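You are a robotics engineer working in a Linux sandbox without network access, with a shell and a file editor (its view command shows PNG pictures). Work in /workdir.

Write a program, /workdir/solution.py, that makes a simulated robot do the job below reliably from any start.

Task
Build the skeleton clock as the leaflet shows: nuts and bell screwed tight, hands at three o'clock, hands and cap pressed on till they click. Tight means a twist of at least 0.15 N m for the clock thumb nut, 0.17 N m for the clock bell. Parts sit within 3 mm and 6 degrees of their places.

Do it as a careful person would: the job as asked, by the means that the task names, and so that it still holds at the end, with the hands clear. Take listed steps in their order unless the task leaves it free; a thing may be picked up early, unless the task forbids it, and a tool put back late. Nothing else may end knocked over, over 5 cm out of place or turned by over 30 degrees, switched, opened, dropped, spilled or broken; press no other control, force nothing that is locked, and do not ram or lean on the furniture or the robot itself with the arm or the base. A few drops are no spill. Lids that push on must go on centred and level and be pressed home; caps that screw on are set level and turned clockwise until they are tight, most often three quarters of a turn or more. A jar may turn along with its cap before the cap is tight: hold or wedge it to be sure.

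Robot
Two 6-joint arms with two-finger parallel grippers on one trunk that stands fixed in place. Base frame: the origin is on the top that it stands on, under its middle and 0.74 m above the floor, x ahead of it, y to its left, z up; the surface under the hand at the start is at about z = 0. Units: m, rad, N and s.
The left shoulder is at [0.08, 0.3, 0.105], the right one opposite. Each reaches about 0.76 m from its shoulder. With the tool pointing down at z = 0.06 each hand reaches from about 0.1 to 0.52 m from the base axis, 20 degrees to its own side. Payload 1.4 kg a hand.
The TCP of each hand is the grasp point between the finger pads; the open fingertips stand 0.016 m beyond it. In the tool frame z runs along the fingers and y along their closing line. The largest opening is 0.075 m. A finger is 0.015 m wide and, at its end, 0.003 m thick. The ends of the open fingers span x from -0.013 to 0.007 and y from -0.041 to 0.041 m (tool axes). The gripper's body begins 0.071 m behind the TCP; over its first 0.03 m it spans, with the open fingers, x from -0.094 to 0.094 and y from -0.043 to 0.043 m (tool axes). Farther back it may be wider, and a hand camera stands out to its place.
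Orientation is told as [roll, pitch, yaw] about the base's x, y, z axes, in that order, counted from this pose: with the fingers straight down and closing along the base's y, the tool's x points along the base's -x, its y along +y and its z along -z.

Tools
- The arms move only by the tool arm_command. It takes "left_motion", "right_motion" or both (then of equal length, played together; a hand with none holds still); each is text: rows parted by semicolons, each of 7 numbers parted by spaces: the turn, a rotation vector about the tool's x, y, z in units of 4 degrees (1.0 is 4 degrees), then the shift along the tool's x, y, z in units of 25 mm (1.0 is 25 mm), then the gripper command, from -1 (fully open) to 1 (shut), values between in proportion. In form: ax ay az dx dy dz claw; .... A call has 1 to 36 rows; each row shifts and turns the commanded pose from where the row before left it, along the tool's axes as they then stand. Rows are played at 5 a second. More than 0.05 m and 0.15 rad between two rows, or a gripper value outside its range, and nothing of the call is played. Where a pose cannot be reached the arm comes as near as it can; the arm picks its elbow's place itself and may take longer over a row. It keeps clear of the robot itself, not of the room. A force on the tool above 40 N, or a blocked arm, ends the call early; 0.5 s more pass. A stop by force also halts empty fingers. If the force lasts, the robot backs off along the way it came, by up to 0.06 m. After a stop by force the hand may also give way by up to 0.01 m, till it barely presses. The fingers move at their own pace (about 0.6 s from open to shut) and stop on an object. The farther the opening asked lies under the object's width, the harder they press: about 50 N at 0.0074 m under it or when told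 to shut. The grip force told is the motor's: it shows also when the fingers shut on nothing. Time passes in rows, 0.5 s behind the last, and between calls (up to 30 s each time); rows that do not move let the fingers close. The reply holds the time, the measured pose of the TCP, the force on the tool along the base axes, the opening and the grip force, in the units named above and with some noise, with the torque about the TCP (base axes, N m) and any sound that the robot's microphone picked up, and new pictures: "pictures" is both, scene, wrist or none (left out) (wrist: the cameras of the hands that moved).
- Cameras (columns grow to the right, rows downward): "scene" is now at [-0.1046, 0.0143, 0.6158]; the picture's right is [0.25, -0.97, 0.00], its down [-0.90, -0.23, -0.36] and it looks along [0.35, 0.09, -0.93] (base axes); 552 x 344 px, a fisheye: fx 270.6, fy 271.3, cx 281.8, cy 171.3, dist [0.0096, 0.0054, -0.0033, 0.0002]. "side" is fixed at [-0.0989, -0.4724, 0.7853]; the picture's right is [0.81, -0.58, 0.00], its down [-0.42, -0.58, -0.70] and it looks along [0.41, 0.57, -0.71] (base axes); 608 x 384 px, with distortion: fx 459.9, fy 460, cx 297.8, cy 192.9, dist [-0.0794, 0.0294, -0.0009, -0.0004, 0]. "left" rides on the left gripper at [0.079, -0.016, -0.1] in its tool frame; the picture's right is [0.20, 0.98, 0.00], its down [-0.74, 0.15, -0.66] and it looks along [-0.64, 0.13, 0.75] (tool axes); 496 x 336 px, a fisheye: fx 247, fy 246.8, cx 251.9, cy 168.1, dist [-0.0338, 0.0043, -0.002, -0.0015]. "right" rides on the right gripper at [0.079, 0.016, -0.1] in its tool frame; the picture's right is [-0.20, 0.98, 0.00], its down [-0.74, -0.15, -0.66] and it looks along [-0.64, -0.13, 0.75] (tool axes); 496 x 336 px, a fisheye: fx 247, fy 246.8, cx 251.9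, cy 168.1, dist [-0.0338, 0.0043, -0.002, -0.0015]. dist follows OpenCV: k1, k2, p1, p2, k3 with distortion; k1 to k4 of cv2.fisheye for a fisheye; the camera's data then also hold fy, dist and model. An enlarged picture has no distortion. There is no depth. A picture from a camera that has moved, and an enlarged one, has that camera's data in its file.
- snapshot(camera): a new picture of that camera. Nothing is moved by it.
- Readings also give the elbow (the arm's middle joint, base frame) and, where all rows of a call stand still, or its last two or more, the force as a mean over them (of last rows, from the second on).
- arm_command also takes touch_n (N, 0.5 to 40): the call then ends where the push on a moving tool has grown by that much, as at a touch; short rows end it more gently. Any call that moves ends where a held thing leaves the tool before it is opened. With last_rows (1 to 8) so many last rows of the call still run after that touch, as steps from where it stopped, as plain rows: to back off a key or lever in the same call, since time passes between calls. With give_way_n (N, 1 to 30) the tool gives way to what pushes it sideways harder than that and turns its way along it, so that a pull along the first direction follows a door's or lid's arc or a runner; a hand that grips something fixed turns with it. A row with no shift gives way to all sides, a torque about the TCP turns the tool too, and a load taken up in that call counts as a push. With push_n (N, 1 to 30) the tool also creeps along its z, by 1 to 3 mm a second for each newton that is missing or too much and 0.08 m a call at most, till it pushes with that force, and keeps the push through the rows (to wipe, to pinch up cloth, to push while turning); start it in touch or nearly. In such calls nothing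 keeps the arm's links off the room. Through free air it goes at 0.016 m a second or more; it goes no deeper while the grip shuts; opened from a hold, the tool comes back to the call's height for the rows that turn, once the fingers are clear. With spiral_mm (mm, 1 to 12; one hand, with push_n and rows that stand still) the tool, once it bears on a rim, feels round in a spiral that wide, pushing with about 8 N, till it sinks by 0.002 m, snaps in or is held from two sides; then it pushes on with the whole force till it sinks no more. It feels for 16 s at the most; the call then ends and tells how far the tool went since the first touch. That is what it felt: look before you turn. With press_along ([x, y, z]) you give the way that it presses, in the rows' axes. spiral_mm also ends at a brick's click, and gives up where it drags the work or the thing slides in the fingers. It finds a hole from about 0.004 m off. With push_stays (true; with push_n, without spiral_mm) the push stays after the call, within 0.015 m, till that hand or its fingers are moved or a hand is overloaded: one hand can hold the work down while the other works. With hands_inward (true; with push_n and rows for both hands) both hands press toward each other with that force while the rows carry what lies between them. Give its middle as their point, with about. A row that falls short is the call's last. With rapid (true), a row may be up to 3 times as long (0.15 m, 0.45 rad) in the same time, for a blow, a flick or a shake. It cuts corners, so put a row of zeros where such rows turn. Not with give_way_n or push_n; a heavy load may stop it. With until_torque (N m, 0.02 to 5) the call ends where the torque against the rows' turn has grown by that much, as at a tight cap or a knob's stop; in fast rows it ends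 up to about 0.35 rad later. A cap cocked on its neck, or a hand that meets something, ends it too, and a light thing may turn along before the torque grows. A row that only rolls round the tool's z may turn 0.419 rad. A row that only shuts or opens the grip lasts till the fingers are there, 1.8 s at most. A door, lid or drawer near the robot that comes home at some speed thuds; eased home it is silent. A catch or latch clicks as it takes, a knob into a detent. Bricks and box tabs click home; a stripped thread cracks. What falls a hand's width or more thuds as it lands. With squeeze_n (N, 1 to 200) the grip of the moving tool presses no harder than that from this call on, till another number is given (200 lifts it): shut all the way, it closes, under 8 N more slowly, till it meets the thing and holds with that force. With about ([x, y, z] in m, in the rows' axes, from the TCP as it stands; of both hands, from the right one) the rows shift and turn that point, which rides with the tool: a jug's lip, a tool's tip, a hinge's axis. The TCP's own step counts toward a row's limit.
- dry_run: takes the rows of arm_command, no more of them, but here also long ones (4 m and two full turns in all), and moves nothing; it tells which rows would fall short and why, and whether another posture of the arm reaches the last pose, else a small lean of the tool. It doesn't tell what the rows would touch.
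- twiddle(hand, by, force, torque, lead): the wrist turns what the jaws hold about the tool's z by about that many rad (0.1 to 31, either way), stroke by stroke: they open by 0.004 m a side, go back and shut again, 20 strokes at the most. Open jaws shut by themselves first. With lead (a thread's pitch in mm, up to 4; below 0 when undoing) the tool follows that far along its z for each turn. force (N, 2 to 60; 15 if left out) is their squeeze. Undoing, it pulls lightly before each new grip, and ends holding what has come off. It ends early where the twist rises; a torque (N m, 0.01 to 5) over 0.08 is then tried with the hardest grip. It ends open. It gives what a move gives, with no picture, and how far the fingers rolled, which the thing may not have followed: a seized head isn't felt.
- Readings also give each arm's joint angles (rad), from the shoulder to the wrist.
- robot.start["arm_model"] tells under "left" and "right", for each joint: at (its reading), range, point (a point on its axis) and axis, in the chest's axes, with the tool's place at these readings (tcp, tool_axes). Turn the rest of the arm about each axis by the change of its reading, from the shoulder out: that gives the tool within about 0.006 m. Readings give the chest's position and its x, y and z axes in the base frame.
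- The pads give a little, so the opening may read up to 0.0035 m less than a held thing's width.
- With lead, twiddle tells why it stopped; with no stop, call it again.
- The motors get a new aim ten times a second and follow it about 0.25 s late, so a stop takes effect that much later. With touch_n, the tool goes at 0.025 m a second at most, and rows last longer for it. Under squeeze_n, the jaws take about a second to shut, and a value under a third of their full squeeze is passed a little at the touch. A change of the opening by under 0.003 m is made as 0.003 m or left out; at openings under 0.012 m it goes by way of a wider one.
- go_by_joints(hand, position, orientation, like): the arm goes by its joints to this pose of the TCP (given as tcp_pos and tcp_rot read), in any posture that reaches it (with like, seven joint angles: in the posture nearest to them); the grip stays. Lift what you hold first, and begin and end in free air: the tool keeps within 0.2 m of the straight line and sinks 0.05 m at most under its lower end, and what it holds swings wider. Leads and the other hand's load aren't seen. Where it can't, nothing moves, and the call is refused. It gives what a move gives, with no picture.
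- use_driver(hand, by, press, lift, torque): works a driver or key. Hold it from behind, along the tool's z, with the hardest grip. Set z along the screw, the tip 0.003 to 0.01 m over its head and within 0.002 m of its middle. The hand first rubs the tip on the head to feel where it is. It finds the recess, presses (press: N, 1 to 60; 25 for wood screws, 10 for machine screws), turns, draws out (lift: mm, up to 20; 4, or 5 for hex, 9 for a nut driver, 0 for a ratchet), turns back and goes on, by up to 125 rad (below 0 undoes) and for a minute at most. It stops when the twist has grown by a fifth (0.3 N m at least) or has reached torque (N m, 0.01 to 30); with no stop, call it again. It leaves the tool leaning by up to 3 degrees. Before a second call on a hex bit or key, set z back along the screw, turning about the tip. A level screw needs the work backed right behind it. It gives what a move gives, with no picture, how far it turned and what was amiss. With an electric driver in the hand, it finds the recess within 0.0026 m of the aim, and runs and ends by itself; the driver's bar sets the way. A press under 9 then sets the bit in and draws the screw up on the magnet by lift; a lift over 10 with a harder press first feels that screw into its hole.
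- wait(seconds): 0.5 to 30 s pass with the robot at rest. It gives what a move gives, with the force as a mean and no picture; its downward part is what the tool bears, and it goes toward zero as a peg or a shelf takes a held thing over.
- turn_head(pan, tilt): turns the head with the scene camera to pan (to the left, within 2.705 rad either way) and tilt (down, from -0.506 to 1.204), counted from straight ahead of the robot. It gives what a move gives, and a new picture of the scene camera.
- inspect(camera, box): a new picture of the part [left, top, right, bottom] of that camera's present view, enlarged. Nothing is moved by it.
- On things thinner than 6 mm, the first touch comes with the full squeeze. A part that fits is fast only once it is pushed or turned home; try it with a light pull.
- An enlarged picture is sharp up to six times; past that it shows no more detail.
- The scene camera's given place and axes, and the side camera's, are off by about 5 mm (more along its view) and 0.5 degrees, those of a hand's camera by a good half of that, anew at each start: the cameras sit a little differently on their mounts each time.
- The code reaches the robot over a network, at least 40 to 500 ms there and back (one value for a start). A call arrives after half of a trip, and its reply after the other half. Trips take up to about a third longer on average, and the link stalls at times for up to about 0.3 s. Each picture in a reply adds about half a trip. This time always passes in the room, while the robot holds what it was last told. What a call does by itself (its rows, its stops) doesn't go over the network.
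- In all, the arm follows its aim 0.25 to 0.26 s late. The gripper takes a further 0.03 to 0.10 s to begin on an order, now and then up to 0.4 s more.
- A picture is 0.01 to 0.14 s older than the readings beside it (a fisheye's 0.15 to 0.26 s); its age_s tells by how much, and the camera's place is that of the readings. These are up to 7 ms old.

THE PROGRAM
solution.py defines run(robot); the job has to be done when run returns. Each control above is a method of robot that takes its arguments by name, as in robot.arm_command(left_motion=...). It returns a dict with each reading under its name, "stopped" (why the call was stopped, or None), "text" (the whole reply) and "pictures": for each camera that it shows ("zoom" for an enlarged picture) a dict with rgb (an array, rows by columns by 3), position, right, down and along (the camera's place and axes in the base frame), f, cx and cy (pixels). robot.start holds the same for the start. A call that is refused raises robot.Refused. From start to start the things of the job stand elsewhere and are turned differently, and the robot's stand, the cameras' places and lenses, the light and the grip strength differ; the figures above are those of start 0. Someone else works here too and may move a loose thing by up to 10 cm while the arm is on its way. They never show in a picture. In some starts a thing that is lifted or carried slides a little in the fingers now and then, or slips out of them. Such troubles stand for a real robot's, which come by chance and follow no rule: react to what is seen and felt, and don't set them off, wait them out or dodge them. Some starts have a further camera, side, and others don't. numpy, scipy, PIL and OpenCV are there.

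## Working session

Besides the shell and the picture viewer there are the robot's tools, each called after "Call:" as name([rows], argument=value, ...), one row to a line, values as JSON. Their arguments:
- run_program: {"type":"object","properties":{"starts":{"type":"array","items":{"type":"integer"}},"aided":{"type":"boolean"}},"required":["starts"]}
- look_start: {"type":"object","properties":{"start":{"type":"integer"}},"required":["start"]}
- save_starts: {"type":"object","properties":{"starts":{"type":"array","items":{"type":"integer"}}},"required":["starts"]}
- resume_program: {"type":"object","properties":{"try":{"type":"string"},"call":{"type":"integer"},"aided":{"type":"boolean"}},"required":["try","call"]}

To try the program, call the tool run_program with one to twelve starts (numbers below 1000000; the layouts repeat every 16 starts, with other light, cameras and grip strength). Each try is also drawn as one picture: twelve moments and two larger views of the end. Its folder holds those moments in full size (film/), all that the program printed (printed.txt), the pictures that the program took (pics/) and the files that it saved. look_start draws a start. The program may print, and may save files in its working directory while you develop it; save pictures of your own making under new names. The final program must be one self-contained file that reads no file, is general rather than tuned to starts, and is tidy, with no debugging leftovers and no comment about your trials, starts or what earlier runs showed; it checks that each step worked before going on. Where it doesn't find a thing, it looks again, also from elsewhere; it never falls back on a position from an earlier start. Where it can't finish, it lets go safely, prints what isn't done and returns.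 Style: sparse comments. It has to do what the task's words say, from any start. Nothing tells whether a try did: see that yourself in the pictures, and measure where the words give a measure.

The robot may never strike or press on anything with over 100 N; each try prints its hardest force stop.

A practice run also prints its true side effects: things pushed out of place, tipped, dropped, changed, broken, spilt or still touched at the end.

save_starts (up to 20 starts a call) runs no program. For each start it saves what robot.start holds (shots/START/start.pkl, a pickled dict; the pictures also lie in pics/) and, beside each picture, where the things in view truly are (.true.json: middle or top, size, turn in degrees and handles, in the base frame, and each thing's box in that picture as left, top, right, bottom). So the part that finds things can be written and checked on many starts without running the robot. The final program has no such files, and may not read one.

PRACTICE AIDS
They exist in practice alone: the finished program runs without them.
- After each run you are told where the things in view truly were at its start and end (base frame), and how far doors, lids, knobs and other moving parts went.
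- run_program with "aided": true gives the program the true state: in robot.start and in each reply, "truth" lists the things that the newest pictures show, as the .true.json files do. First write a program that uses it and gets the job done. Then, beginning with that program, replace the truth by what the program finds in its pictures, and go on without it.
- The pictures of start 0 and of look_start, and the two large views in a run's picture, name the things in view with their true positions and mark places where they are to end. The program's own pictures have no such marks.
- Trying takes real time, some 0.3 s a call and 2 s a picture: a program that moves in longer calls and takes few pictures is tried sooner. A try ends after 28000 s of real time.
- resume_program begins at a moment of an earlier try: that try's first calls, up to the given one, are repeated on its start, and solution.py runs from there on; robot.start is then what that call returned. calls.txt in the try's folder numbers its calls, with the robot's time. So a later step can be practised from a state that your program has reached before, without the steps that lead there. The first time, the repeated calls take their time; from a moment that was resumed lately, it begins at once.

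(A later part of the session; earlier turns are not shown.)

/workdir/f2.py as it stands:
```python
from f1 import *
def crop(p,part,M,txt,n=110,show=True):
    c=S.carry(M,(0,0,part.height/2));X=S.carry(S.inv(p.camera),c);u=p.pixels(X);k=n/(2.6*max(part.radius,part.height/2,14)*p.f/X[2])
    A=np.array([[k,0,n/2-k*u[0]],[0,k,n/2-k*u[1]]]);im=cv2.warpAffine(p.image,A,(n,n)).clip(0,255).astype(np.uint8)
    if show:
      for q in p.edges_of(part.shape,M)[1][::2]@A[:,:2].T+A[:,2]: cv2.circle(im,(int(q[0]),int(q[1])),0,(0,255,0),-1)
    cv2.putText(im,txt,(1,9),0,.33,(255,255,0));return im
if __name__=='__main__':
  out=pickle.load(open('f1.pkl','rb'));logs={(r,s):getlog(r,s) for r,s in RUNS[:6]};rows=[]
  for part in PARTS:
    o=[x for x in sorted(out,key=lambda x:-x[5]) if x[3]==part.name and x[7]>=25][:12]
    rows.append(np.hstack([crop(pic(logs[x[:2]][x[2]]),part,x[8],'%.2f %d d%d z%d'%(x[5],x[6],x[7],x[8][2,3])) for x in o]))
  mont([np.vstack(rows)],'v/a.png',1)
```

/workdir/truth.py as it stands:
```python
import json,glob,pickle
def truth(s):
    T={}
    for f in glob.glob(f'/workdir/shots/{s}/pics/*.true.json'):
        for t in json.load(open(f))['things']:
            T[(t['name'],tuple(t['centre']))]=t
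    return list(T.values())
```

```bash
cd /workdir && cat src/d_vision.py src/e_arm.py
```

```text
# ---------------------------------------------------------------- vision

class Picture:
    """An enlarged (pinhole) picture, the camera's pose and the things that may block its view."""

    def __init__(self, shot, camera, screens=()):
        self.image = cv2.GaussianBlur(shot['rgb'].astype(np.float32), (0, 0), .8)
        self.f, self.middle = shot['f'], np.array([shot['cx'], shot['cy']])
        self.size = np.array(self.image.shape[1::-1])
        self.camera, self.screens = camera, list(screens)
        self.maps = {}

    def pixels(self, points):
        return self.middle + self.f * points[..., :2] / np.maximum(points[..., 2:], 1)

    def edges_of(self, shape, M, screens=(), clip=True):
        """Points on the shape's visible edges, their pixels, the edges' normals there and their kinds."""
        eye = self.camera[:3, 3]
        rows = shape.outline(carry(inv(M), eye))
        view = inv(self.camera) @ M
        pixels = self.pixels(carry(view, rows[:, :3]))
        if clip:
            keep = self.inside(carry(M, rows[:, :3]), 4)
            for screen, place in self.screens + list(screens):
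                back = inv(place)
                keep[keep] = ~screen.hides(carry(back @ M, rows[keep, :3]), carry(back, eye))
            rows, pixels = rows[keep], pixels[keep]
        along = self.pixels(carry(view, rows[:, :3] + .01 * rows[:, 3:6])) - pixels
        normals = along[:, ::-1] * (-1, 1) / (norm(along, axis=1)[:, None] + 1e-12)
        return rows[:, :3], pixels, normals, rows[:, 6] > 0

    def inside(self, points, margin=0):
        seen = carry(inv(self.camera), points)
        pixels = self.pixels(seen)
        return (seen[:, 2] > 30) & (pixels > margin).all(1) & (pixels < self.size - 1 - margin).all(1)

    def edge_maps(self, shrink):
        """For eight directions, how much a shrunk copy looks like an edge of that direction near each pixel."""
        if shrink not in self.maps:
            small = cv2.resize(self.image, None, fx=1 / shrink, fy=1 / shrink, interpolation=cv2.INTER_AREA)
            gx, gy = (cv2.Sobel(small, -1, *k) for k in ((1, 0), (0, 1)))
            a, b = (gx * gx - gy * gy).sum(2), 2 * (gx * gy).sum(2)
            size = np.hypot(a, b) + 1e-6
            strength = np.clip(np.sqrt(size) / (.55 * cv2.blur(small.mean(2), (5, 5)) + 22) - .15, 0, 1)
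            maps = [strength * np.maximum(a * np.cos(k) + b * np.sin(k), 0) ** 2 / size ** 2 for k in np.arange(8) * np.pi / 4]
            maps = np.array([cv2.GaussianBlur(m.astype(np.float32), (0, 0), .7) for m in maps])
            maps -= .7 * cv2.GaussianBlur(maps.mean(0), (0, 0), 2)
            self.maps[shrink] = np.pad(maps, ((0, 0), (1, 1), (1, 1)))
        return self.maps[shrink]

    def scan(self, shape, stance, spots, step):
        """How well the shape's edges match when it is shifted from stance to each spot; step is their spacing."""
        scores = np.zeros(len(spots))
        view = inv(self.camera)
        distance = norm(spots.mean(0) - self.camera[:3, 3])
        cells = np.floor((spots[:, :2] - spots[:, :2].min(0)) / (.25 * distance)) @ (1, 1000)
        for cell in np.unique(cells):
            group = spots[cells == cell]
            M = at(*group.mean(0)) @ stance
            points, _, normals, _ = self.edges_of(shape, M, clip=False)
            every = len(points) // 70 + 1
            bins = np.round(np.arctan2(normals[::every, 1], normals[::every, 0]) * 8 / np.pi).astype(int) % 8
            scale = self.f / carry(view, M[:3, 3])[2]
            shrink = 2 ** max(0., np.round(2 * np.log2(.55 * step * scale)) / 2)
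            maps = self.edge_maps(shrink)
            seen = carry(view @ stance, points[::every]).astype(np.float32) + (group @ view[:3, :3].T).astype(np.float32)[:, None]
            x, y = ((seen[..., k] / seen[..., 2] * float(self.f / shrink) + float((self.middle[k] + .5) / shrink + 1))
                    .clip(0, maps.shape[2 - k] - 1).astype(np.int32) for k in (0, 1))
            scores[cells == cell] = maps[bins, y, x].mean(1)
        return scores

    def snap(self, pixels, normals, printed, reach):
        """How far along each normal the nearest clear edge lies, and how clear it is."""
        steps = np.arange(-np.ceil(reach) - 3, np.ceil(reach) + 3.1, .5)
        spots = pixels[:, None] + normals[:, None] * steps[:, None]
        aside = normals[:, None, ::-1] * (-1.5, 1.5)
        strip = sum(cv2.remap(self.image, (spots + k * aside).astype(np.float32), None, cv2.INTER_LINEAR,
                              borderMode=cv2.BORDER_REPLICATE) for k in (-1, 0, 1)) / 3
        step = norm(strip[:, 7:-5] - strip[:, 5:-7], axis=2)
        line = (strip[:, 2:-10] + strip[:, 10:-2] - 2 * strip[:, 6:-6]).mean(2)
        strength = np.where(printed[:, None], line, step)
        clear = (strength / (.018 * strip[:, 6:-6].mean(2) + 1.6))[:, 1:-1]
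        steps = steps[7:-7]
        peak = (strength[:, 1:-1] >= strength[:, :-2]) & (strength[:, 1:-1] > strength[:, 2:])
        merit = np.where(peak, np.sqrt(abs(clear)) * np.exp(-(steps / reach) ** 2), 0) * (clear > .5)
        n, i = np.arange(len(pixels)), merit.argmax(1)
        a, b, c = strength[n, i], strength[n, i + 1], strength[n, i + 2]
        offset = steps[i] + .25 * np.clip((a - c) / np.minimum(a - 2 * b + c, -1e-6), -1, 1)
        return offset, np.clip(clear[n, i] - .5, 0, 1) * (merit[n, i] > 0)


class Fit:
    """A shape's pose as fitted to the edges in pictures. doubt is that of the guess: mm and rad, in its axes."""

    def __init__(self, shape, guess, pictures, doubt, reach=2., screens=(), start=None):
        M = guess if start is None else start
        prior = np.diag(np.array(doubt, float) ** -2)
        self.score, self.count, self.certainty = 0., 0, prior
        for share in (1, 1, .7, .5, .35, .2, .1, 0):
            found = [self.match(picture, shape, M, reach * share, screens) for picture in pictures]
            found = [f for f in found if f]
            if not found:
                break
            for _ in range(3):
                slopes, misses, clear, slack = map(np.concatenate, zip(*[self.misses(M, *f) for f in found]))
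                weights = clear / (1 + (misses / slack) ** 2) ** 2 / slack ** 2 * min(1, 150 / len(clear))
                self.certainty = slopes.T * weights @ slopes
                change = np.linalg.solve(self.certainty + prior,
                                         slopes.T @ (weights * misses) - prior @ twist(inv(guess) @ M))
                M = M @ pose(change[:3], change[3:])
            self.score, self.count = np.mean(clear * np.exp(-(misses / slack) ** 2)), len(clear)
        self.pose = M

    @staticmethod
    def match(picture, shape, M, reach, screens):
        points, pixels, normals, printed = picture.edges_of(shape, M, screens)
        if len(points) < 12:
            return None
        scale = picture.f / np.median(carry(inv(picture.camera) @ M, points)[:, 2])
        slack = np.hypot(.9, scale * np.hypot(.1, .6 * reach))
        offsets, clear = picture.snap(pixels, normals, printed, max(2 * slack / 1.2, 2))
        return picture, points, normals, (pixels * normals).sum(1) + offsets, clear, np.full(len(clear), slack)

    @staticmethod
    def misses(M, picture, points, normals, targets, clear, slack):
        view = inv(picture.camera) @ M
        seen = carry(view, points)
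        pull = np.c_[normals, -(normals * seen[:, :2]).sum(1) / seen[:, 2]] * picture.f / seen[:, 2:] @ view[:3, :3]
        return np.c_[pull, np.cross(points, pull)], targets - (picture.pixels(seen) * normals).sum(1), clear, slack


def grid(middle, span, step):
    x, y = np.meshgrid(*[np.arange(-k, k + step / 2, step) for k in np.broadcast_to(span, 2)])
    return np.c_[x.ravel() + middle[0], y.ravel() + middle[1], np.zeros(x.size)]


def best_places(picture, shape, stances, spots, step, count, spacing=8.):
    """The best matching poses of the shape, some way apart, among all stances at all spots."""
    scores = np.array([picture.scan(shape, stance, spots, step) for stance in stances])
    which, scores, places = scores.argmax(0), scores.max(0), []
    for _ in range(count):
        i = scores.argmax()
        if scores[i] > 0:
            places.append((scores[i], at(*spots[i]) @ stances[which[i]]))
        scores[norm(spots - spots[i], axis=1) < spacing] = 0
    return places


# ---------------------------------------------------------------- arms

def shot_pose(shot):
    return axes_pose(1000 * np.array(shot['position']), shot['right'], shot['down'], shot['along'])


def enlarge(robot, camera, lens, spot, radius):
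    """An enlarged shot of a ball around spot, which is given in the fisheye camera's axes."""
    off = np.hypot(spot[0], spot[1]) + 1e-9
    angle = np.arctan2(off, spot[2])
    angle *= 1 + sum(k * angle ** (2 * i + 2) for i, k in enumerate(lens['dist']))
    middle = np.array([lens['cx'], lens['cy']]) + lens['f'] * angle * spot[:2] / off
    size = np.array(lens['rgb'].shape[1::-1])
    half = int(np.clip(lens['f'] * np.arctan2(radius, norm(spot)), size[0] / 12, size[1] / 2))
    x, y = (int(k) for k in np.clip(middle, half, size - half))
    return robot.inspect(camera=camera, box=[x - half, y - half, x + half, y + half])['pictures']['zoom']


class Arm:
    """One arm with its hand camera. Poses are true ones: the readings, corrected by what the camera has shown."""
    JOINTS = [0, 1, 3, 4, 5, 6]
    DOUBT = np.r_[.015, .02, .03, .05, .05, .03, .005, .015, .02, .01, 3, 3, 3, .006, .006, .006]

    def __init__(self, robot, side):
        self.robot, self.side = robot, side
        start = robot.start
        model, chest = start['arm_model'][side], 1000 * np.array(start['chest position'])
        self.zero, self.limits, points, axes = (np.array(model[k])[self.JOINTS] for k in ('at', 'range', 'point', 'axis'))
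        self.points, self.axes = 1000 * points + chest, axes / norm(axes, axis=1)[:, None]
        self.rest = axes_pose(1000 * np.array(model['tcp']) + chest, *model['tool_axes'])
        self.errors = np.zeros(len(self.DOUBT))
        self.claw = -1.
        self.take(start)
        self.aim = self.reading
        self.lens = start['pictures'][side]
        self.mount = inv(self.reading) @ shot_pose(self.lens)

    def take(self, reply):
        def get(name):
            return np.array(reply[f'{self.side}_{name}'])

        roll, pitch, yaw = get('tcp_rot')
        self.reply, self.q, self.gap = reply, get('joint angles')[self.JOINTS], 1000 * float(get('finger_gap'))
        self.force = np.array(reply.get(f'{self.side}_mean force', get('contact_force')))
        self.torque = get('wrist_torque')
        self.note(at(*1000 * get('tcp_pos'), yaw) @ pose(turn=(0, pitch, 0)) @ pose(turn=(roll, 0, 0)) @ DOWN)
        return reply

    def note(self, reading):
        self.reading = reading
        self.q = self.solve(reading, self.q, true=False, margin=-.1)[0]

    def chain(self, q):
        M, points, axes = np.eye(4), np.zeros((6, 3)), np.zeros((6, 3))
        for i, angle in enumerate(q - self.zero):
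            points[i], axes[i] = M[:3, :3] @ self.points[i] + M[:3, 3], M[:3, :3] @ self.axes[i]
            joint = pose(turn=self.axes[i] * angle)
            joint[:3, 3] = self.points[i] - joint[:3, :3] @ self.points[i]
            M = M @ joint
        return M @ self.rest, points, axes

    def true_chain(self, q):
        """The chain with the joints' offsets and their sag under the hand's weight."""
        M, points, axes = self.chain(q)
        lever = (M[:3, 3] + 3 * points[5]) / 4 - points[1:5]
        load = (axes[1:5, 1] * lever[:, 0] - axes[1:5, 0] * lever[:, 1]) / 300
        return self.chain(q + self.errors[:6] + np.r_[0, self.errors[6:10] * load, 0])

    def solve(self, goal, q=None, true=True, margin=.04, stiff=200.):
        """The joint readings that come nearest to goal and the miss; stiff weighs a radian in mm."""
        low, high = self.limits[:, 0] + margin, self.limits[:, 1] - margin
        if q is None:
            bearing = self.bearing(goal[:3, 3])
            heading = np.arctan2(-goal[0, 1], goal[1, 1])
            q = np.array([-bearing, .4, 1.3, 1.2, np.pi / 2, wrap(heading - bearing)])
        q = np.clip(q, low, high)
        for _ in range(30):
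            M, points, axes = self.true_chain(q) if true else self.chain(q)
            miss = np.r_[goal[:3, 3] - M[:3, 3], stiff * turn_of(goal @ inv(M))]
            slopes = np.vstack([np.cross(axes, M[:3, 3] - points).T, stiff * axes.T])
            pull = slopes.T @ miss
            slopes[:, (q <= low) & (pull < 0) | (q >= high) & (pull > 0)] = 0
            change = np.linalg.solve(slopes.T @ slopes + 4 * np.eye(6), slopes.T @ miss)
            q = np.clip(q + change / max(1, abs(change).max() / .4), low, high)
            if abs(change).max() < 5e-5:
                break
        return q, norm(miss)

    def bearing(self, point):
        return np.arctan2(point[1] - self.points[0, 1], point[0] - self.points[0, 0])

    def radius(self, point):
        return norm(np.asarray(point)[:2] - self.points[0, :2])

    @property
    def tool(self):
        return self.true_chain(self.q)[0]

    @property
    def eye(self):
        """The camera's pose in tool axes."""
        return self.mount @ pose(self.errors[10:13], self.errors[13:])

    def look(self, point, radius, screens=()):
        spot = carry(inv(self.tool @ self.eye), point)
        shot = enlarge(self.robot, self.side, self.lens, spot, radius)
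        self.note(shot_pose(shot) @ inv(self.mount))
        tool = self.tool
        return Picture(shot, tool @ self.eye, [(Gripper(self.gap), tool), *screens])

    def row(self, step=np.eye(4)):
        return ' '.join(f'{k:.4f}' for k in np.r_[turn_of(step) / deg(4), step[:3, 3] / 25, self.claw])

    def send(self, rows, **options):
        """Plays the rows; gives the reason if they were stopped."""
        for i in range(0, len(rows), 36):
            motion = {f'{self.side}_motion': '; '.join(rows[i:i + 36])}
            stopped = self.take(self.robot.arm_command(**motion, **options))['stopped']
            if stopped:
                self.aim = self.reading
                return stopped
        return None

    def rows(self, poses, pace, swing=.13):
        steps = [inv(A) @ B for A, B in zip(poses, poses[1:])]
        costs = np.cumsum([0] + [max(norm(s[:3, 3]) / pace, norm(turn_of(s)) / swing, 1e-6) for s in steps])
        rows, last = [], poses[0]
        for cost in np.linspace(0, costs[-1], int(np.ceil(costs[-1])) + 1)[1:]:
            i = min(np.searchsorted(costs, cost), len(steps)) - 1
            share = (cost - costs[i]) / (costs[i + 1] - costs[i])
            now = poses[i] @ pose(share * steps[i][:3, 3], share * turn_of(steps[i]))
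            rows.append(self.row(inv(last) @ now))
            last = now
        return rows

    def follow(self, *legs, pace=40., fine=True, **options):
        """Goes through each leg's joint readings; a fine move keeps the motors' aim as far ahead as it now is."""
        first = last = self.reading if fine else self.aim
        rows = []
        for leg in filter(len, legs):
            poses = [last] + [self.chain(q)[0] for q in leg]
            rows += self.rows(poses, pace) + [self.row()]
            last = poses[-1]
        self.aim = self.aim @ inv(first) @ last
        return self.send(rows, **options)

    def move(self, *goals, **options):
        """Straight on through the goals."""
        path = [self.q]
        for goal in goals:
            q, miss = self.solve(goal, path[-1], margin=.005)
            if miss > 2:
                raise Trouble('a pose is out of reach')
            path.append(q)
        return self.follow(path[1:], **options)

    def settle(self, goal, within=.7, tries=3):
        for _ in range(tries):
            miss = twist(inv(self.tool) @ goal)
            if norm(miss[:3]) < within and norm(miss[3:]) < within / 100:
                break
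            self.move(goal, pace=15)

    def column(self, start, q, height):
        """Joint readings on the way straight up from start, leaning only where the arm has to."""
        path = [q]
        rise = height - carry(start, (0, 0, TIP))[2]
        for by in np.linspace(0, rise, int(max(rise, 0) / 15) + 2)[1:] if rise > 1 else ():
            path.append(self.solve(raised(start, by), path[-1], stiff=15.)[0])
        return path

    def route(self, goal, height, tuck=None):
        """Up till the fingertips are at height, across (if asked, drawn in to the radius tuck) and down to goal."""
        up, down = self.column(self.tool, self.q, height), self.column(goal, self.solve(goal)[0], height)[::-1]
        stops = [up[-1], down[0]]
        if tuck:
            ways = [self.bearing(self.chain(q)[0][:3, 3]) for q in stops]
            stops[1:1] = [self.solve(self.posture(way, tuck, height))[0] for way in ways]
        across = [q for a, b in zip(stops, stops[1:]) for q in np.linspace(a, b, int(abs(a - b).max() / .05) + 2)[1:]]
        return up[1:], across, down[1:]

    def posture(self, bearing, radius, height):
        return tool_at(carry(at(*self.points[0, :2], height, bearing), (radius, 0, 0)), bearing)

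    def reaches(self, goal):
        return self.solve(goal, margin=.08)[1] < .3

    def open(self, gap):
        self.claw = float(np.clip(1 - gap / 37.5, -1, 1))
        return self.send([self.row()] * 2)

    def shut(self, squeeze=200):
        self.claw = 1.
        return self.send([self.row()] * 3, squeeze_n=squeeze)

    def see_fingers(self):
        """Finds the middle between the open fingertips in the camera's axes."""
        picture = self.look(carry(self.tool, (6, 0, 5)), 50)
        picture.camera, picture.screens = self.eye, []
        fits = [Fit(fingers_shape(self.gap), np.eye(4), [picture], (4, 4, 4, .005, .005, .005), 2, start=at(0, y, z))
                for y in (-3, 0, 3) for z in (-4, 0, 4)]
        best = max(fits, key=lambda fit: fit.score)
        self.fingertips = carry(inv(self.eye) @ best.pose, (0, 0, TIP))
        return best.score

    def adjust(self, sights, place):
        """Fits the arm's errors and the level thing's place to sights: joint readings and the thing's pose in the camera."""
        def misses(x):
            self.errors = x[4:] * self.DOUBT
            thing = place @ at(x[0], x[1], x[2], x[3] / 100)
            rows = [x[4:], x[:4] / (8, 8, .5, 3)]
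            for q, seen in sights:
                tool = self.true_chain(q)[0]
                rows.append(twist(inv(tool) @ thing @ inv(seen) @ inv(self.eye)) / (.6, .6, .6, .003, .003, .003))
            rows.append((carry(self.eye, self.fingertips) - (0, 0, TIP)) / .25)
            return np.concatenate(rows)

        x = least_squares(misses, np.r_[np.zeros(4), self.errors / self.DOUBT], loss='soft_l1', f_scale=3, max_nfev=25).x
        self.spread = np.sqrt(np.mean(misses(x)[len(x):] ** 2))
        return place @ at(x[0], x[1], x[2], x[3] / 100)
```

```bash
cd /workdir && cat src/f_bench.py dev.py harness.py off.py f1.py
```

```text
# ---------------------------------------------------------------- the bench

SHEET = np.array([(.56 * z, y, z) for z in range(0, 270, 12) for y in range(-216, 217, 12)], float)


def neighbours():
    """The other kits on the bench and their leaflets, as they stand round the clock's base."""
    kits = Shape().block(-115, 40, 445, 520, 0, 55).block(-105, -15, -500, -420, 0, 45).block(-130, 0, -590, -510, 0, 130)
    sheets = [carry(M, SHEET) for M in (at(5, -669), at(365, -600, 0, np.pi), at(235, 795))]
    return np.vstack([kits.skin(), *sheets]) - DECK * UP


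class Thing:
    """A loose part and where it was last seen."""

    def __init__(self, part, place, score=1.):
        self.part, self.place, self.score = part, place, score

    @property
    def middle(self):
        return carry(self.place, UP * self.part.height / 2)


class Bench:
    """What is known to stand on the bench, and moves that keep clear of it."""

    def __init__(self, robot):
        self.robot = robot
        self.left, self.right = Arm(robot, 'left'), Arm(robot, 'right')
        self.clock, self.base, self.leaflet = base_shape(), None, None
        self.things, self.stands = [], [neighbours()]

    def cloud(self, arm, but=None):
        """Points on everything that the arm's hand must not touch."""
        other = self.right if arm is self.left else self.left
        body = Shape().rod(50, 0, 60).rod(30, 60, 400).rod(105, 130, 450, *other.tool[:2, 3])
        body.rod(45, 0, 140, *arm.points[0, :2]).rod(45, 0, 140, *other.points[0, :2])
        things = [carry(thing.place, thing.part.skin) for thing in self.things if thing is not but]
        fixed = carry(self.base, np.vstack([self.clock.skin(), *self.stands]))
        return np.vstack([body.skin(), carry(self.leaflet, SHEET), fixed, *things])

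    @staticmethod
    def room(tool, gap, cloud, load=None):
        """How far the hand, and a load given as points in tool axes, keep from the cloud and the top."""
        gripper = Gripper(gap)
        near = carry(inv(tool), cloud)
        near = near[(abs(near - (0, 0, -100)) < (130, 130, 180)).all(1)]
        room = min(gripper.distance(near).min(initial=50), gripper.lowest(tool))
        return room if load is None else min(room, cKDTree(load).query(near, distance_upper_bound=50)[0].min(initial=50))

    def go(self, arm, goal, load=None, but=None):
        """Takes the hand to goal by the first way that has room enough."""
        cloud, best = self.cloud(arm, but), None
        hang = 0 if load is None else max(load[:, 2].max() - TIP, 0)
        for height, tuck in ((75, None), (130, None), (135, 300), (150, 200)):
            legs = arm.route(goal, height + hang, tuck)
            rooms = [self.room(arm.true_chain(q)[0], arm.gap, cloud, load) for q in [arm.q, *sum(legs, [])]]
            steps = np.arange(len(rooms))
            want = np.minimum(np.minimum(rooms[0] + 2 * steps, rooms[-1] + 2 * steps[::-1]) - 3, 15)
            lack = (want - rooms).max()
            if best is None or lack < best[0]:
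                best = lack, legs
            if lack <= 0:
                break
        if best[0] > 13:
            raise Trouble('there is no clear way')
        stopped = arm.follow(*best[1], fine=False)
        if stopped:
            raise Trouble(stopped)

    def use(self, arm):
        """Parks the other arm."""
        other, bearing = (self.right, .1) if arm is self.left else (self.left, .9)
        goal = other.posture(bearing, 190, 165)
        if apart(other.tool, goal) > 30:
            self.go(other, goal)

    def viewpoints(self, arm, point):
        """Poses from which point is seen from well above and clear of the fingers, each from another side."""
        cloud = self.cloud(arm)
        for turn in (0, .8, -.8, 1.5, -1.5):
            for aside, (height, lean) in product((0, .45, -.45), ((140, .1), (140, .25), (130, .45), (105, -.05), (75, -.35))):
                tool = tool_at((0, 0, height), arm.bearing(point) + turn, lean)
                camera = tool @ arm.eye
                ray = camera[:3, :3] @ (aside, -.36, 1)
                goal = at(*(point - camera[:3, 3] - ray * (point[2] - camera[2, 3]) / ray[2])[:2]) @ tool
                if arm.radius(goal[:3, 3]) > 160 and self.room(goal, arm.gap, cloud) > 20 and arm.reaches(goal):
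                    yield goal
                    break

    def view(self, arm, point, radius, skip=0):
        for goal in islice(self.viewpoints(arm, point), skip, None):
            try:
                self.go(arm, goal)
            except Trouble:
                continue
            return arm.look(point, radius)
        return None

    def overlook(self):
        """Finds the base, the leaflet and the front plate with the head's camera."""
        lens = self.robot.turn_head(pan=.2, tilt=.85)['pictures']['scene']

        def find(shape, middle, span, z, radius, step, turn):
            shot = enlarge(self.robot, 'scene', lens, carry(inv(shot_pose(lens)), middle), radius)
            picture = Picture(shot, shot_pose(shot))
            stances = [at(0, 0, z, yaw) for yaw in np.arange(-turn, turn + .01, .07)]
            places = best_places(picture, shape, stances, grid(middle, span, step), step, 4, 2.5 * step)
            fits = [Fit(shape, M, [picture], (10, 10, 3, .003, .003, .05), step) for _, M in places]
            return max(fits, key=lambda fit: fit.score)

        base = find(self.clock, (320, 150, 25), (90, 170), DECK, 260, 5, .42)
        leaflet = find(leaflet_shape(), carry(base.pose, (250, 0, 100)), (70, 160), 0, 330, 8, .14)
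        plate = find(PLATE.shape, carry(base.pose, (90, -180, 0)), (100, 100), 12, 220, 5, .42)
        self.base, self.leaflet = level(base.pose, DECK), level(leaflet.pose, 0)
        self.things.append(Thing(PLATE, level(plate.pose, 12), plate.score))
        return base.score, leaflet.score, plate.score

    def calibrate(self, arm, shape, place):
        """Learns the arm's errors from views of a big level thing; gives that thing's place."""
        self.use(arm)
        if arm.see_fingers() < .4:
            print(f'The {arm.side} fingertips are hard to see.')
        sights, cloud = [], self.cloud(arm)
        for x, y, turn, lean in ((0, 0, 0, .1), (0, 0, 1.1, 0), (-10, 20, -1.6, 0), (30, 0, -.8, .45), (-40, 0, .6, -.25),
                                 (-10, 40, -.9, -.1), (50, 10, .7, .3), (0, -40, 1.5, .1), (-30, -20, -.3, .3)):
            heading = arm.bearing(place[:3, 3])
            goal = tool_at(carry(at(*place[:2, 3], 140, heading), (x, y, 0)), heading + turn, lean)
            goal = arm.true_chain(arm.solve(goal, stiff=15., margin=.08)[0])[0]
            if self.room(goal, arm.gap, cloud) < (15 if sights else 20):
                continue
            self.go(arm, goal)
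            picture = arm.look(carry(place, (10, 0, 0)), 135)
            starts = [place]
            if len(sights) < 3:
                spots = grid(place[:2, 3], 45, 3)
                stances = [at(0, 0, place[2, 3] + z, yaw_of(place) + a) for a in (-.06, 0, .06) for z in (-10, 0, 10)]
                starts += [M for _, M in best_places(picture, shape, stances, spots, 3, 3)]
            loose = (15, 15, 15, .08, .08, .08)
            fit = max((Fit(shape, M, [picture], loose, 5) for M in starts), key=lambda fit: fit.score)
            fit = Fit(shape, fit.pose, [picture], loose, 1)
            if fit.score > .5:
                sights.append((arm.q, inv(picture.camera) @ fit.pose))
                place = arm.adjust(sights, place)
        if len(sights) < 4:
            raise Trouble(f'the {arm.side} camera does not make out the kit')
        return place

    def cells(self, arm):
        """The spots round the base that are this arm's to search, ring by ring."""
        spots = []
        for ring, radius in enumerate(range(125, 680, 103)):
            for bearing in np.linspace(-2.2, 2.2, int(4.4 * radius / 115) + 2)[::(-1) ** ring]:
                spot = carry(at(*arm.points[0, :2], 15, bearing), (radius, 0, 0))
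                u, v, _ = carry(inv(self.base), spot)
                behind, aside, _ = carry(inv(self.leaflet), spot)
                taken = abs(v) < 40 and -40 < u < 130 or behind > 20 and abs(aside) < 190 or v < -430 or v > 440 and -90 < u < 20
                mine = (spot[1] > 10) == (arm is self.left)
                if mine and not taken and np.hypot(u, v) < 500 and -30 < spot[0] < 700 and norm(spot[:2]) > 50:
                    spots.append(spot)
        return spots


import sys,glob,pickle,types,numpy as np,cv2
np.set_printoptions(precision=2,suppress=True,linewidth=200)
def source(): return ''.join(open(f).read() for f in sorted(glob.glob('/workdir/src/*.py')))
def load(text=None):
    m=types.ModuleType('S');sys.modules['S']=m;exec(compile(text or source(),'S','exec'),m.__dict__);return m
def shotpose(S,p): return S.axes_pose(np.array(p['position'])*1000,p['right'],p['down'],p['along'])
def draw(pic,items,k=1,gamma=1):
    im=(255*(np.clip(pic.image,0,255)/255)**gamma).astype(np.uint8)
    if k!=1: im=cv2.resize(im,None,fx=k,fy=k,interpolation=cv2.INTER_CUBIC)
    for it in items:
        sh,M=it[:2];u=(pic.edges_of(sh,M,*it[2:3])[1]+.5)*k-.5
        for q in u: cv2.circle(im,(int(q[0]*16),int(q[1]*16)),12,(0,255,0),-1,cv2.LINE_AA,4)
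    return im
def bundle(S,make,par,free,pics,Ms,doubt,reaches=(1,.6,.3,.1,0),guesses=None):
    """refine shape parameters (numeric derivative through nearest model points)"""
    par=dict(par);Ms=list(Ms);G=list(guesses or Ms)
    for reach in reaches:
      for rep in range(2):
        sh=make(par);n=len(free);N=n+6*len(pics);H=np.eye(N)*1e-2;g=np.zeros(N);sc=[]
        shs=[make({**par,k:par[k]+1e-4}) for k in free]
        for i,(p,M) in enumerate(zip(pics,Ms)):
            p=p[0] if isinstance(p,list) else p
            f=S.Fit.match(p,sh,M,reach,())
            if not f: continue
            sl,mi,cl,sk=S.Fit.misses(M,*f);w=cl/(1+(mi/sk)**2)**2/sk**2;sc.append(np.mean(cl*np.exp(-(mi/sk)**2)))
            Jm=np.zeros((len(mi),N));Jm[:,n+6*i:n+6*i+6]=sl
            from scipy.spatial import cKDTree
            for j,s2 in enumerate(shs):
                P2=s2.outline(S.carry(S.inv(M),p.camera[:3,3]))[:,:3];d,ix=cKDTree(P2).query(f[1])
                Jm[:,j]=np.where(d<.01,((P2[ix]-f[1])*sl[:,:3]).sum(1)/1e-4,0)
            H+=Jm.T*w@Jm;g+=Jm.T@(w*mi);pr=np.array(doubt,float)**-2;s=slice(n+6*i,n+6*i+6)
            H[s,s]+=np.diag(pr);g[s]-=pr*S.twist(S.inv(G[i])@M)
        x=np.linalg.solve(H,g)
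        for j,k in enumerate(free): par[k]+=x[j]
        Ms=[M@S.pose(x[n+6*i:][:3],x[n+6*i+3:][:3]) for i,M in enumerate(Ms)]
    sd=np.sqrt(np.diag(np.linalg.inv(H)))
    print({k:(round(float(par[k]),2),round(float(sd[j]),2)) for j,k in enumerate(free)},np.array(sc))
    return par,Ms
import dev,pickle,numpy as np,cv2,time,os
class Rec:
    """wraps the robot: counts calls, prints extra text"""
    def __init__(s,robot,verbose=True): s._r=robot;s.start=robot.start;s.Refused=robot.Refused;s.n=0;s.verbose=verbose
    def __getattr__(s,k):
        if k.startswith('_'): raise AttributeError(k)
        f=getattr(s._r,k)
        def g(**a):
            r=f(**a);s.n+=1
            ex=[l for l in r['text'].split('\n') if not l.startswith(('t:','left_','right_','chest','head','left joints','right joints'))]
            if ex and s.verbose and k not in('inspect','snapshot'): print('   >',s.n,k,' | '.join(ex)[:400])
            return r
        return g
LOG=[]
def keep(tag,pic,**k):
    LOG.append(dict(tag=tag,shot=pic.shot,camera=pic.camera,**k))
def patch(S):
    o=S.Picture.__init__
    def init(s,shot,*a,**k): o(s,shot,*a,**k);s.shot=shot
    S.Picture.__init__=init
def save(): pickle.dump(LOG,open('log.pkl','wb'))
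from dev import *
from mont import mont
from truth import truth
import time
S=load()
class Fake:
    def __init__(s,n): s.start=pickle.load(open(f'/workdir/shots/{n}/start.pkl','rb'))
def getlog(run,s): return pickle.load(open(f'/workdir/runs/{run}_start{s}/log.pkl','rb'))
def pic(e): return S.Picture(e['shot'],e['camera'],[(S.Gripper(e.get('gap',75)),e['tool'])] if 'tool' in e else [])
def tw(M): return S.twist(M)*[1,1,1,57.3,57.3,57.3]
def bench(s,log):
    b=S.Bench(Fake(s));e=[e for e in log if e['tag']=='bench'][0];b.base,b.leaflet=e['base'],e['leaflet'];b.left.errors,b.right.errors=e['errors']
    return b
from off import *
NAMES={'spring barrel':'barrel','large brass wheel':'brass wheel','copper wheel':'copper wheel','steel escape wheel':'escape wheel','blue anchor':'anchor','clock pillar':'pillar','front plate':'front plate','enamel clock face':'dial','clock thumb nut':'thumb nut','short hour hand':'hour hand'}
RUNS=[('014',s) for s in(0,7,12,14)]+[('015',s) for s in(18,19,21,24,25,26,29)]
PARTS=[S.BARREL,S.BRASS,S.COPPER,S.ESCAPE,S.ANCHOR,S.PILLAR,S.NUT,S.BELL,S.DIAL,S.HOUR,S.MINUTE,S.CAP]
def T(s): return [(NAMES[t['name']],np.array(t['centre'])*1000,t) for t in truth(s%16) if t['name'] in NAMES]
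if __name__=='__main__':
  out=[]
  for run,s in RUNS[:6]:
    log=getlog(run,s);tr=T(s);t0=time.time()
    for i,e in enumerate(log):
        if e['tag']!='tile': continue
        p=pic(e);spots=S.grid(e['spot'],80,2.5);spots=spots[S.norm(spots[:,:2]-e['spot'][:2],axis=1)<80]
        for part in PARTS:
            n={'anchor':12,'hour hand':16,'minute hand':24}.get(part.name,1)
            for sc,M in S.best_places(p,part.shape,[S.at(0,0,4,a) for a in np.arange(n)*2*np.pi/n],spots,2.5,2,20):
                if sc<.12: continue
                f=S.Fit(part.shape,M,[p],(4,4,6,.03,.03,.15 if part.keyed else 1e-4),2)
                d=min([S.norm(c[:2]-f.pose[:2,3]) for nme,c,_ in tr if nme==part.name],default=999)
                out.append((run,s,i,part.name,sc,f.score,f.count,d,f.pose))
    print(s,time.time()-t0)
  pickle.dump(out,open('f1.pkl','wb'))
  for part in PARTS:
    o=[x for x in out if x[3]==part.name]
    print(part.name);print('  true',' '.join('%.2f/%.2f'%x[4:6] for x in sorted(o,key=lambda x:-x[5]) if x[7]<25)[:330]);print('  false',' '.join('%.2f/%.2f'%x[4:6] for x in sorted(o,key=lambda x:-x[5]) if x[7]>=25)[:160])
```

```bash
cd /workdir && cat exp.py mont.py truth.py f5.py; cat runs/012*/printed.txt | head -60; ls runs | tail -30
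```

```text
from dev import *
import harness as H
S=None
def setup(robot):
    global S
    S=load();H.patch(S);return S,H.Rec(robot)
def tw(M): return S.twist(M)*[1,1,1,57.3,57.3,57.3]
def st(A,tag=''): print(f'{A.robot.n:4d} {A.reply["t"]:6.1f}',tag,'tip',S.carry(A.tool,(0,0,16)),'lag',tw(S.inv(A.reading)@A.aim)[:3],'F',A.force,'M',A.torque,'gap',round(A.gap,1),A.reply[A.side+'_grasp_force'],A.reply['stopped'] or '')
def show(name,p,items): cv2.imwrite(f'{len(H.LOG):03d}_{name}.jpg',draw(p,items)[...,::-1]);H.keep(name,p,items=[it[1] for it in items])
def calibrate(L,B):
    base=S.base_shape();sights=[]
    for i,(x,y,z,yaw,lean) in enumerate([(0,0,135,-.6,.1),(0,0,135,.5,0),(-10,20,135,-2.2,0),(30,0,135,-1.4,.45),(-40,0,110,0,-.25),(-10,40,130,-1.5,-.1),(50,10,130,.1,.3),(0,-40,130,.9,.1)]):
        if i==0: print('fingers',L.see_fingers(),S.carry(L.eye,L.fingertips))
        G=S.tool_at([B[0,3]+x,B[1,3]+y,z+10],yaw,lean);G=L.true_chain(L.solve(G,stiff=15.,margin=.08)[0])[0]
        L.travel(G,130);p=L.look(S.carry(B,[10,0,10]),125)
        best=max([S.Fit(base,B,[p],[15,15,15,.08,.08,.08],8 if i<3 else 4,start=B@S.at(*d)) for d in ([(a,b) for a in(-12,0,12) for b in(-8,0,8)] if i<2 else [(0,0)])],key=lambda f:f.score)
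        f=S.Fit(base,best.pose,[p],[15,15,15,.08,.08,.08],1)
        if f.score>.5: sights.append((L.q,S.inv(p.camera)@f.pose));B=L.adjust(sights,B)
    print('cal',tw(B),L.spread,np.degrees(L.errors[:10]),L.errors[10:13],np.degrees(L.errors[13:]))
    return B
def locate(A,part,M,span=9,rad=None,screens=()):
    p=A.look(S.carry(M,(0,0,part.height/2)),rad or max(part.shape.rods[:,2].max(initial=0),part.height/2,np.abs(part.shape.edges[:,:2]).max())+span+6,screens)
    D=[6,6,2,.02,.02,.1 if part.keyed else 1e-4];g=np.arange(-span,span+.1,3)
    f=max([S.Fit(part.shape,M,[p],D,2,start=S.at(a,b)@M) for a in g for b in g],key=lambda f:f.score)
    print('  locate',part.name,round(f.score,2),tw(f.pose));show('loc',p,[(part.shape,f.pose)]);return f.pose
def pick(A,part,M,yaw,lean,span=9):
    g=S.at(0,0,0,-S.yaw_of(M))@S.tool_at((0,0,part.grip),yaw,lean);top=part.height-part.grip
    A.open(min(75,part.width+14));A.travel(S.raised(M@g,top+30));M=locate(A,part,M,span)
    if S.tilt_of(M)<.05: M=S.level(M)
    A.settle(S.raised(M@g,top+5));M=locate(A,part,M,0)
    if S.tilt_of(M)<.05: M=S.level(M)
    A.settle(S.raised(M@g,top+5));A.move(M@g,pace=10);A.settle(M@g);st(A,'down')
    hold=S.inv(A.tool)@M;A.shut();st(A,'shut');hold[1,3]=0;A.move(S.raised(A.tool,25),pace=15);st(A,'lift')
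    return inhand(A,part,hold,2)
def inhand(A,part,hold,reach=1):
    p=A.look(S.carry(A.tool@hold,(0,0,part.height*.6)),max(part.height/2,np.abs(part.shape.edges[:,:2]).max())+5)
    f=S.Fit(part.shape,A.tool@hold,[p],[2,2,2,.04,.04,.05 if part.keyed else 1e-4],reach);h=S.inv(A.tool)@f.pose
    print('  inhand',round(f.score,2),f.count,'change',tw(S.inv(hold)@h),'top in tool',S.carry(h,(0,0,part.height)));show('inh',p,[(part.shape,f.pose)]);return h
def basefit(A,clock,B,part,hold,P):
    sc=[(part.shape,A.tool@hold)] if part else [];p=A.look(P,85,sc)
    f=S.Fit(clock,B,[p],[3,3,3,.015,.015,.015],2);show('base',p,[(clock,f.pose)]);print('  base',round(f.score,2),f.count,tw(S.inv(B)@f.pose));return f.pose
def align(A,clock,B,part,hold,seat,h,n=4):
    for i in range(n):
        hold=inhand(A,part,hold);B2=basefit(A,clock,B,part,hold,S.carry(B@seat,(0,0,h/2)))
        want=S.raised(B2@seat,h);e=tw(S.inv(want)@A.tool@hold);print('  err',e)
        if S.norm(e[:2])<.35 and S.norm(e[3:5])<.5 and abs(e[2])<1.5 and abs(e[5])<.7: break
        A.move(want@S.inv(hold),pace=10,still=2)
    return B2,hold
def seat_for(B,hold,u,v,z,yaw):
    s=S.at(u,v,z);G=B@s@S.inv(hold);return s@S.at(0,0,0,yaw-np.arctan2(-G[0,1],G[1,1]))
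import sys
from PIL import Image, ImageDraw
def mont(files,out,cols=3,size=None,label=True):
    ims=[Image.open(f).convert('RGB') if isinstance(f,str) else Image.fromarray(f) for f in files]
    if size:
        ims=[im.resize((size,int(im.size[1]*size/im.size[0])),Image.LANCZOS) for im in ims]
    w=max(i.size[0] for i in ims);h=max(i.size[1] for i in ims)
    rows=(len(ims)+cols-1)//cols
    W=Image.new('RGB',(w*min(cols,len(ims)),h*rows))
    d=ImageDraw.Draw(W)
    for i,im in enumerate(ims):
        W.paste(im,((i%cols)*w,(i//cols)*h))
        if label and isinstance(files[i],str): d.text(((i%cols)*w+3,(i//cols)*h+2),files[i].split('/')[-1][:-4],fill=(255,255,0))
    W.save(out)
if __name__=='__main__':
    out=sys.argv[1];cols=int(sys.argv[2]);size=int(sys.argv[3])
    mont(sys.argv[4:],out,cols,size or None)
import json,glob,pickle
def truth(s):
    T={}
    for f in glob.glob(f'/workdir/shots/{s}/pics/*.true.json'):
        for t in json.load(open(f))['things']:
            T[(t['name'],tuple(t['centre']))]=t
    return list(T.values())
from f2 import *
L=pickle.load(open('runs/012_start0/log.pkl','rb'))
def bar(q):
    s=S.Shape().ring(q['b'],16).ring(q['s'],16).ring(q['t'],q['zt']).ring(q['r'],q['zr'])
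    return s.tube(q['r'],2.6,q['zr']).rod(q['t'],14,q['zt']).rod(33,0,2.6)
idx=[0,1,2,3,14]
P=[S.Picture(L[i]['shot'],L[i]['camera']) for i in idx];Ms=[L[i]['items'][0] for i in idx]
out=pickle.load(open('f1.pkl','rb'));logs={(r,s):getlog(r,s) for r,s in RUNS[:6]}
for x in out:
    if x[3]=='barrel' and x[7]<25 and x[5]>.6: P.append(pic(logs[x[:2]][x[2]]));Ms.append(x[8])
q,Ms=bundle(S,bar,dict(b=2.85,s=8,t=25,zt=15.2,r=26,zr=14.2),['b','s','t','zt','zr'],P,Ms,[3,3,3,.02,.02,1e-4],(.6,.3,.1,0))
print([round(M[2,3],1) for M in Ms])
PR={'barrel':(16,15.2),'brass wheel':(26.3,20.6),'copper wheel':(22.4,25.6),'escape wheel':(15.6,30.5),'anchor':(5,42),'pillar':(6.2,44),'thumb nut':(7,14),'bell':(15,14),'dial':(20,8),'hour hand':(5.5,10),'minute hand':(5.5,10),'cap':(4,8)}
grey={(k,side):np.median([np.median(e['shot']['rgb'][::8,::8].reshape(-1,3),0) for e in l if e['tag']=='tile' and e['side']==side],0) for k,l in logs.items() for side in('left','right')}
print(np.array(list(grey.values())).astype(int).tolist())
for part in PARTS:
    r,z=PR[part.name];pts=S.Shape(3).ring(r,z).edges[:,:3];row=[]
    for x in out:
        if x[3]==part.name and x[5]>.65 and x[6]>100 and (x[7]<25 or x[7]==999):
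            e=logs[x[:2]][x[2]];p=pic(e);u=p.pixels(S.carry(S.inv(p.camera)@x[8],pts)).astype(np.float32)
            c=np.median(cv2.remap(p.image,u[None],None,1,borderMode=1)[0],0)/grey[x[:2],e['side']];row.append('%.1f/%.2f/%.2f'%(c.mean(),(c[0]-c[2])/c.sum(),(c[1]-c[2])/(abs(c[0]-c[2])+.01)))
    print(part.name,' '.join(row[::len(row)//14+1]))
   > 1 dry_run every row is in reach
[0.01 0.43 1.33 1.37 1.56 0.01] [np.float64(1.382), np.float64(1.393), np.float64(1.403), np.float64(1.413), np.float64(1.424), np.float64(1.434), np.float64(1.444), np.float64(1.455), np.float64(1.466), np.float64(1.476), np.float64(1.487), np.float64(1.498)]
fingers 0.940991885668186 [-1.71 -0.38 16.87]
cal [283.34 128.24  24.24   0.     0.    -0.59] 0.9439726015636688 [-0.01  0.29  0.5   2.14 -0.75 -0.03 -0.09  0.33  1.52  0.38] [ 0.62 -0.33 -1.5 ] [ 0.02 -0.04  0.11]
calls 21
  locate barrel 0.67 [423.14 532.86  -0.57   0.82   0.25  -0.  ]
  locate barrel 0.59 [421.17 533.81  -1.89  -0.41   1.58   0.  ]
  36   65.3 down tip [421.74 533.93   2.16] lag [-2.14  0.56 -0.63] F [-4.  -2.4 -1.8] M [-0.04 -0.03 -0.07] gap 65.9 0.1 
  37   67.1 shut tip [423.98 535.39   3.73] lag [0.74 0.36 0.39] F [-3.89 -2.51 -0.1 ] M [-0.04  0.01 -0.05] gap 50.5 50.3 
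  38   68.6 lift tip [424.26 535.04  24.67] lag [-0.01  0.76 -3.68] F [-1.6 -0.8 -4.2] M [ 0.05 -0.08 -0.05] gap 50.5 49.7 
  inhand 0.58 220 change [ 0.75  0.51 -1.1   0.14  0.09 -0.  ] top in tool [-2.03  0.03  5.35]
  41   77.2 over tip [241.45 128.5   54.58] lag [-1.74  2.51 -0.2 ] F [-3.4  4.5 -3.4] M [ 0.03 -0.03  0.05] gap 50.5 50.0 
  inhand 0.58 219 change [-0.05  0.01  0.07  0.02  0.01 -0.  ] top in tool [-2.    0.05  5.27]
  base 0.83 505 [-1.66 -0.65  0.57 -0.33  0.1  -0.27]
  err [-2.26  0.47  3.77 -0.2   0.17  0.26]
  inhand 0.59 219 change [-0.02 -0.02  0.02 -0.02  0.01  0.  ] top in tool [-1.98  0.05  5.24]
  base 0.82 516 [-1.39 -0.06  0.66 -0.38  0.07 -0.21]
  err [ 0.58  0.55 -0.77  0.03  0.08 -0.12]
  inhand 0.6 219 change [ 0.08  0.04 -0.08  0.02 -0.06 -0.  ] top in tool [-2.05  0.05  5.33]
  base 0.84 509 [-1.08  0.33  0.66 -0.39  0.08 -0.09]
  err [ 0.52  0.94 -0.54  0.12  0.06 -0.27]
  inhand 0.6 219 change [-0.1  -0.04  0.09 -0.    0.08 -0.  ] top in tool [-1.97  0.05  5.22]
  base 0.83 503 [-0.96  1.2   0.6  -0.32  0.23  0.01]
  err [-0.87  2.28  1.56  0.21  0.   -0.03]
  54   90.7 z 18.2 tip [238.54 129.91  48.3 ] lag [-0.22  0.87  0.29] F [ 0.16 -1.26  0.47] M [ 0.08 -0.04  0.02] gap 50.5 49.5 
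  55   92.4 z 16.3 tip [238.74 129.42  46.38] lag [0.13 0.38 1.34] F [-0.35 -0.29  1.29] M [0.06 0.02 0.01] gap 50.5 49.6 
  56   94.2 z 13.8 tip [239.12 129.32  43.87] lag [-0.01  0.07  1.87] F [-0.84 -0.22  1.21] M [ 0.06 -0.02  0.05] gap 50.4 49.5 
  inhand 0.55 219 change [ 0.07  0.03 -0.06  0.02 -0.06  0.  ] top in tool [-2.02  0.05  5.3 ]
  58   97.2 z -2.0 tip [238.1  129.61  28.09] lag [0.75 0.95 2.83] F [ 1.68 -2.59 10.29] M [0.43 0.38 0.01] gap 50.4 50.4 
  inhand 0.57 219 change [-0.09  0.02  0.02 -0.09  0.42 -0.  ] top in tool [-2.07  0.08  5.28]
  base 0.8 515 [-1.67  1.13  0.27 -0.26  0.13 -0.01]
  at [ 0.92  0.1  -1.17  0.03  0.05 -0.1 ]
  61  100.1 open tip [236.49 130.95  28.2 ] lag [1.12 2.93 2.84] F [-0.76  0.86  9.63] M [-0.07 -0.04 -0.02] gap 60.3 0.1 
  62  101.4 up tip [240.44 127.99  54.51] lag [-0.42 -2.08 -0.73] F [ 0.1 -0.7 -3.5] M [ 0.01 -0.03  0.01] gap 60.3 0.1 
  locate barrel 0.58 [ 239.75  128.76   23.96    0.09   -0.17 -166.07]
  base 0.71 630 [-1.18  0.7   0.77 -0.26  0.1  -0.01]
  final [-0.03  0.65 -1.14 -0.1   0.21  0.01]
  locate brass wheel 0.31 [454.24 267.19  -1.15  -1.21   0.44  -0.  ]
  locate brass wheel 0.22 [453.38 266.87  -2.04  -0.34  -0.27  -0.  ]
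  79  127.6 down tip [454.53 266.49  21.34] lag [-0.42  1.23  0.68] F [-7.9  0.7 -1.5] M [-0.01  0.   -0.05] gap 29.4 0.1 
  80  129.3 shut tip [455.95 266.77  21.94] lag [1.07 0.93 0.97] F [-8.66  0.71 -0.33] M [ 0.01 -0.05  0.02] gap 14.8 50.3 
  81  130.9 lift tip [455.5  266.69  43.46] lag [-0.07  1.1  -2.42] F [-1.1  0.6 -4. ] M [-0.01 -0.01  0.02] gap 14.4 49.9 
  inhand 0.27 184 change [-0.65  1.22  2.47  1.45 -1.85  0.  ] top in tool [0.86 0.32 2.65]
  84  135.8 over tip [285.99 126.11 141.52] lag [-1.8  -0.98  1.46] F [ 5.  -3.9  3.4] M [0.05 0.01 0.07] gap 14.4 50.5 
  inhand 0.21 184 change [ 0.88 -0.04  0.05 -0.28 -1.86  0.  ] top in tool [1.08 0.45 2.58]
  base 0.84 520 [ 0.79 -0.24  0.2  -0.27 -0.05  0.15]
  err [ 1.23  0.14  5.03 -0.11 -2.11 -0.33]
  inhand 0.22 183 change [ 0.53 -0.03 -0.51 -0.29 -0.53 -0.  ] top in tool [0.91 0.61 3.11]
  base 0.84 511 [ 0.19 -0.69 -0.52 -0.22 -0.08  0.03]
  err [ 2.53 -0.02  0.16 -0.39 -1.55 -0.35]
  inhand 0.24 183 change [ 0.06 -0.03 -0.04 -0.09 -0.06 -0.  ] top in tool [0.89 0.62 3.15]
  base 0.83 501 [-0.16 -0.81 -0.4  -0.15 -0.08 -0.07]
  err [ 0.77 -0.77 -0.29 -0.47  0.16 -0.08]
  inhand 0.23 183 change [ 0.46 -0.08 -0.04 -0.16 -0.78  0.  ] top in tool [0.89 0.63 3.2 ]
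  base 0.86 500 [ 0.15 -0.15 -0.33 -0.09 -0.07  0.03]
  err [ 1.26 -0.9  -0.29 -0.63 -0.67 -0.08]
  97  149.1 z 89.8 tip [282.88 127.17 135.04] lag [-0.81  0.6   2.55] F [0.41 0.1  1.8 ] M [-0.05  0.09 -0.04] gap 14.4 50.2 
  98  150.6 z 86.1 tip [283.25 127.15 131.32] lag [-0.56  0.47  1.81] F [-0.41  0.46  1.73] M [ 0.    0.07 -0.01] gap 14.4 49.7 
  99  152.1 z 82.9 tip [283.09 127.29 128.04] lag [-0.79  0.47  1.53] F [ 0.53 -0.84  1.83] M [ 0.01  0.08 -0.05] gap 14.4 50.1 
  inhand 0.23 183 change [-0.19  0.07  0.59  0.58 -0.05 -0.  ] top in tool [1.07 0.35 2.59]
008_start4
008_start5
008_start6
008_start7
009_start10
009_start11
009_start12
009_start13
009_start14
009_start15
009_start8
009_start9
010_start0
011_start0
012_start0
013_start0
014_start0
014_start12
014_start14
014_start7
015_start18
015_start19
015_start21
015_start24
015_start25
015_start26
015_start29
016_start0
017_start0
017_start3
```

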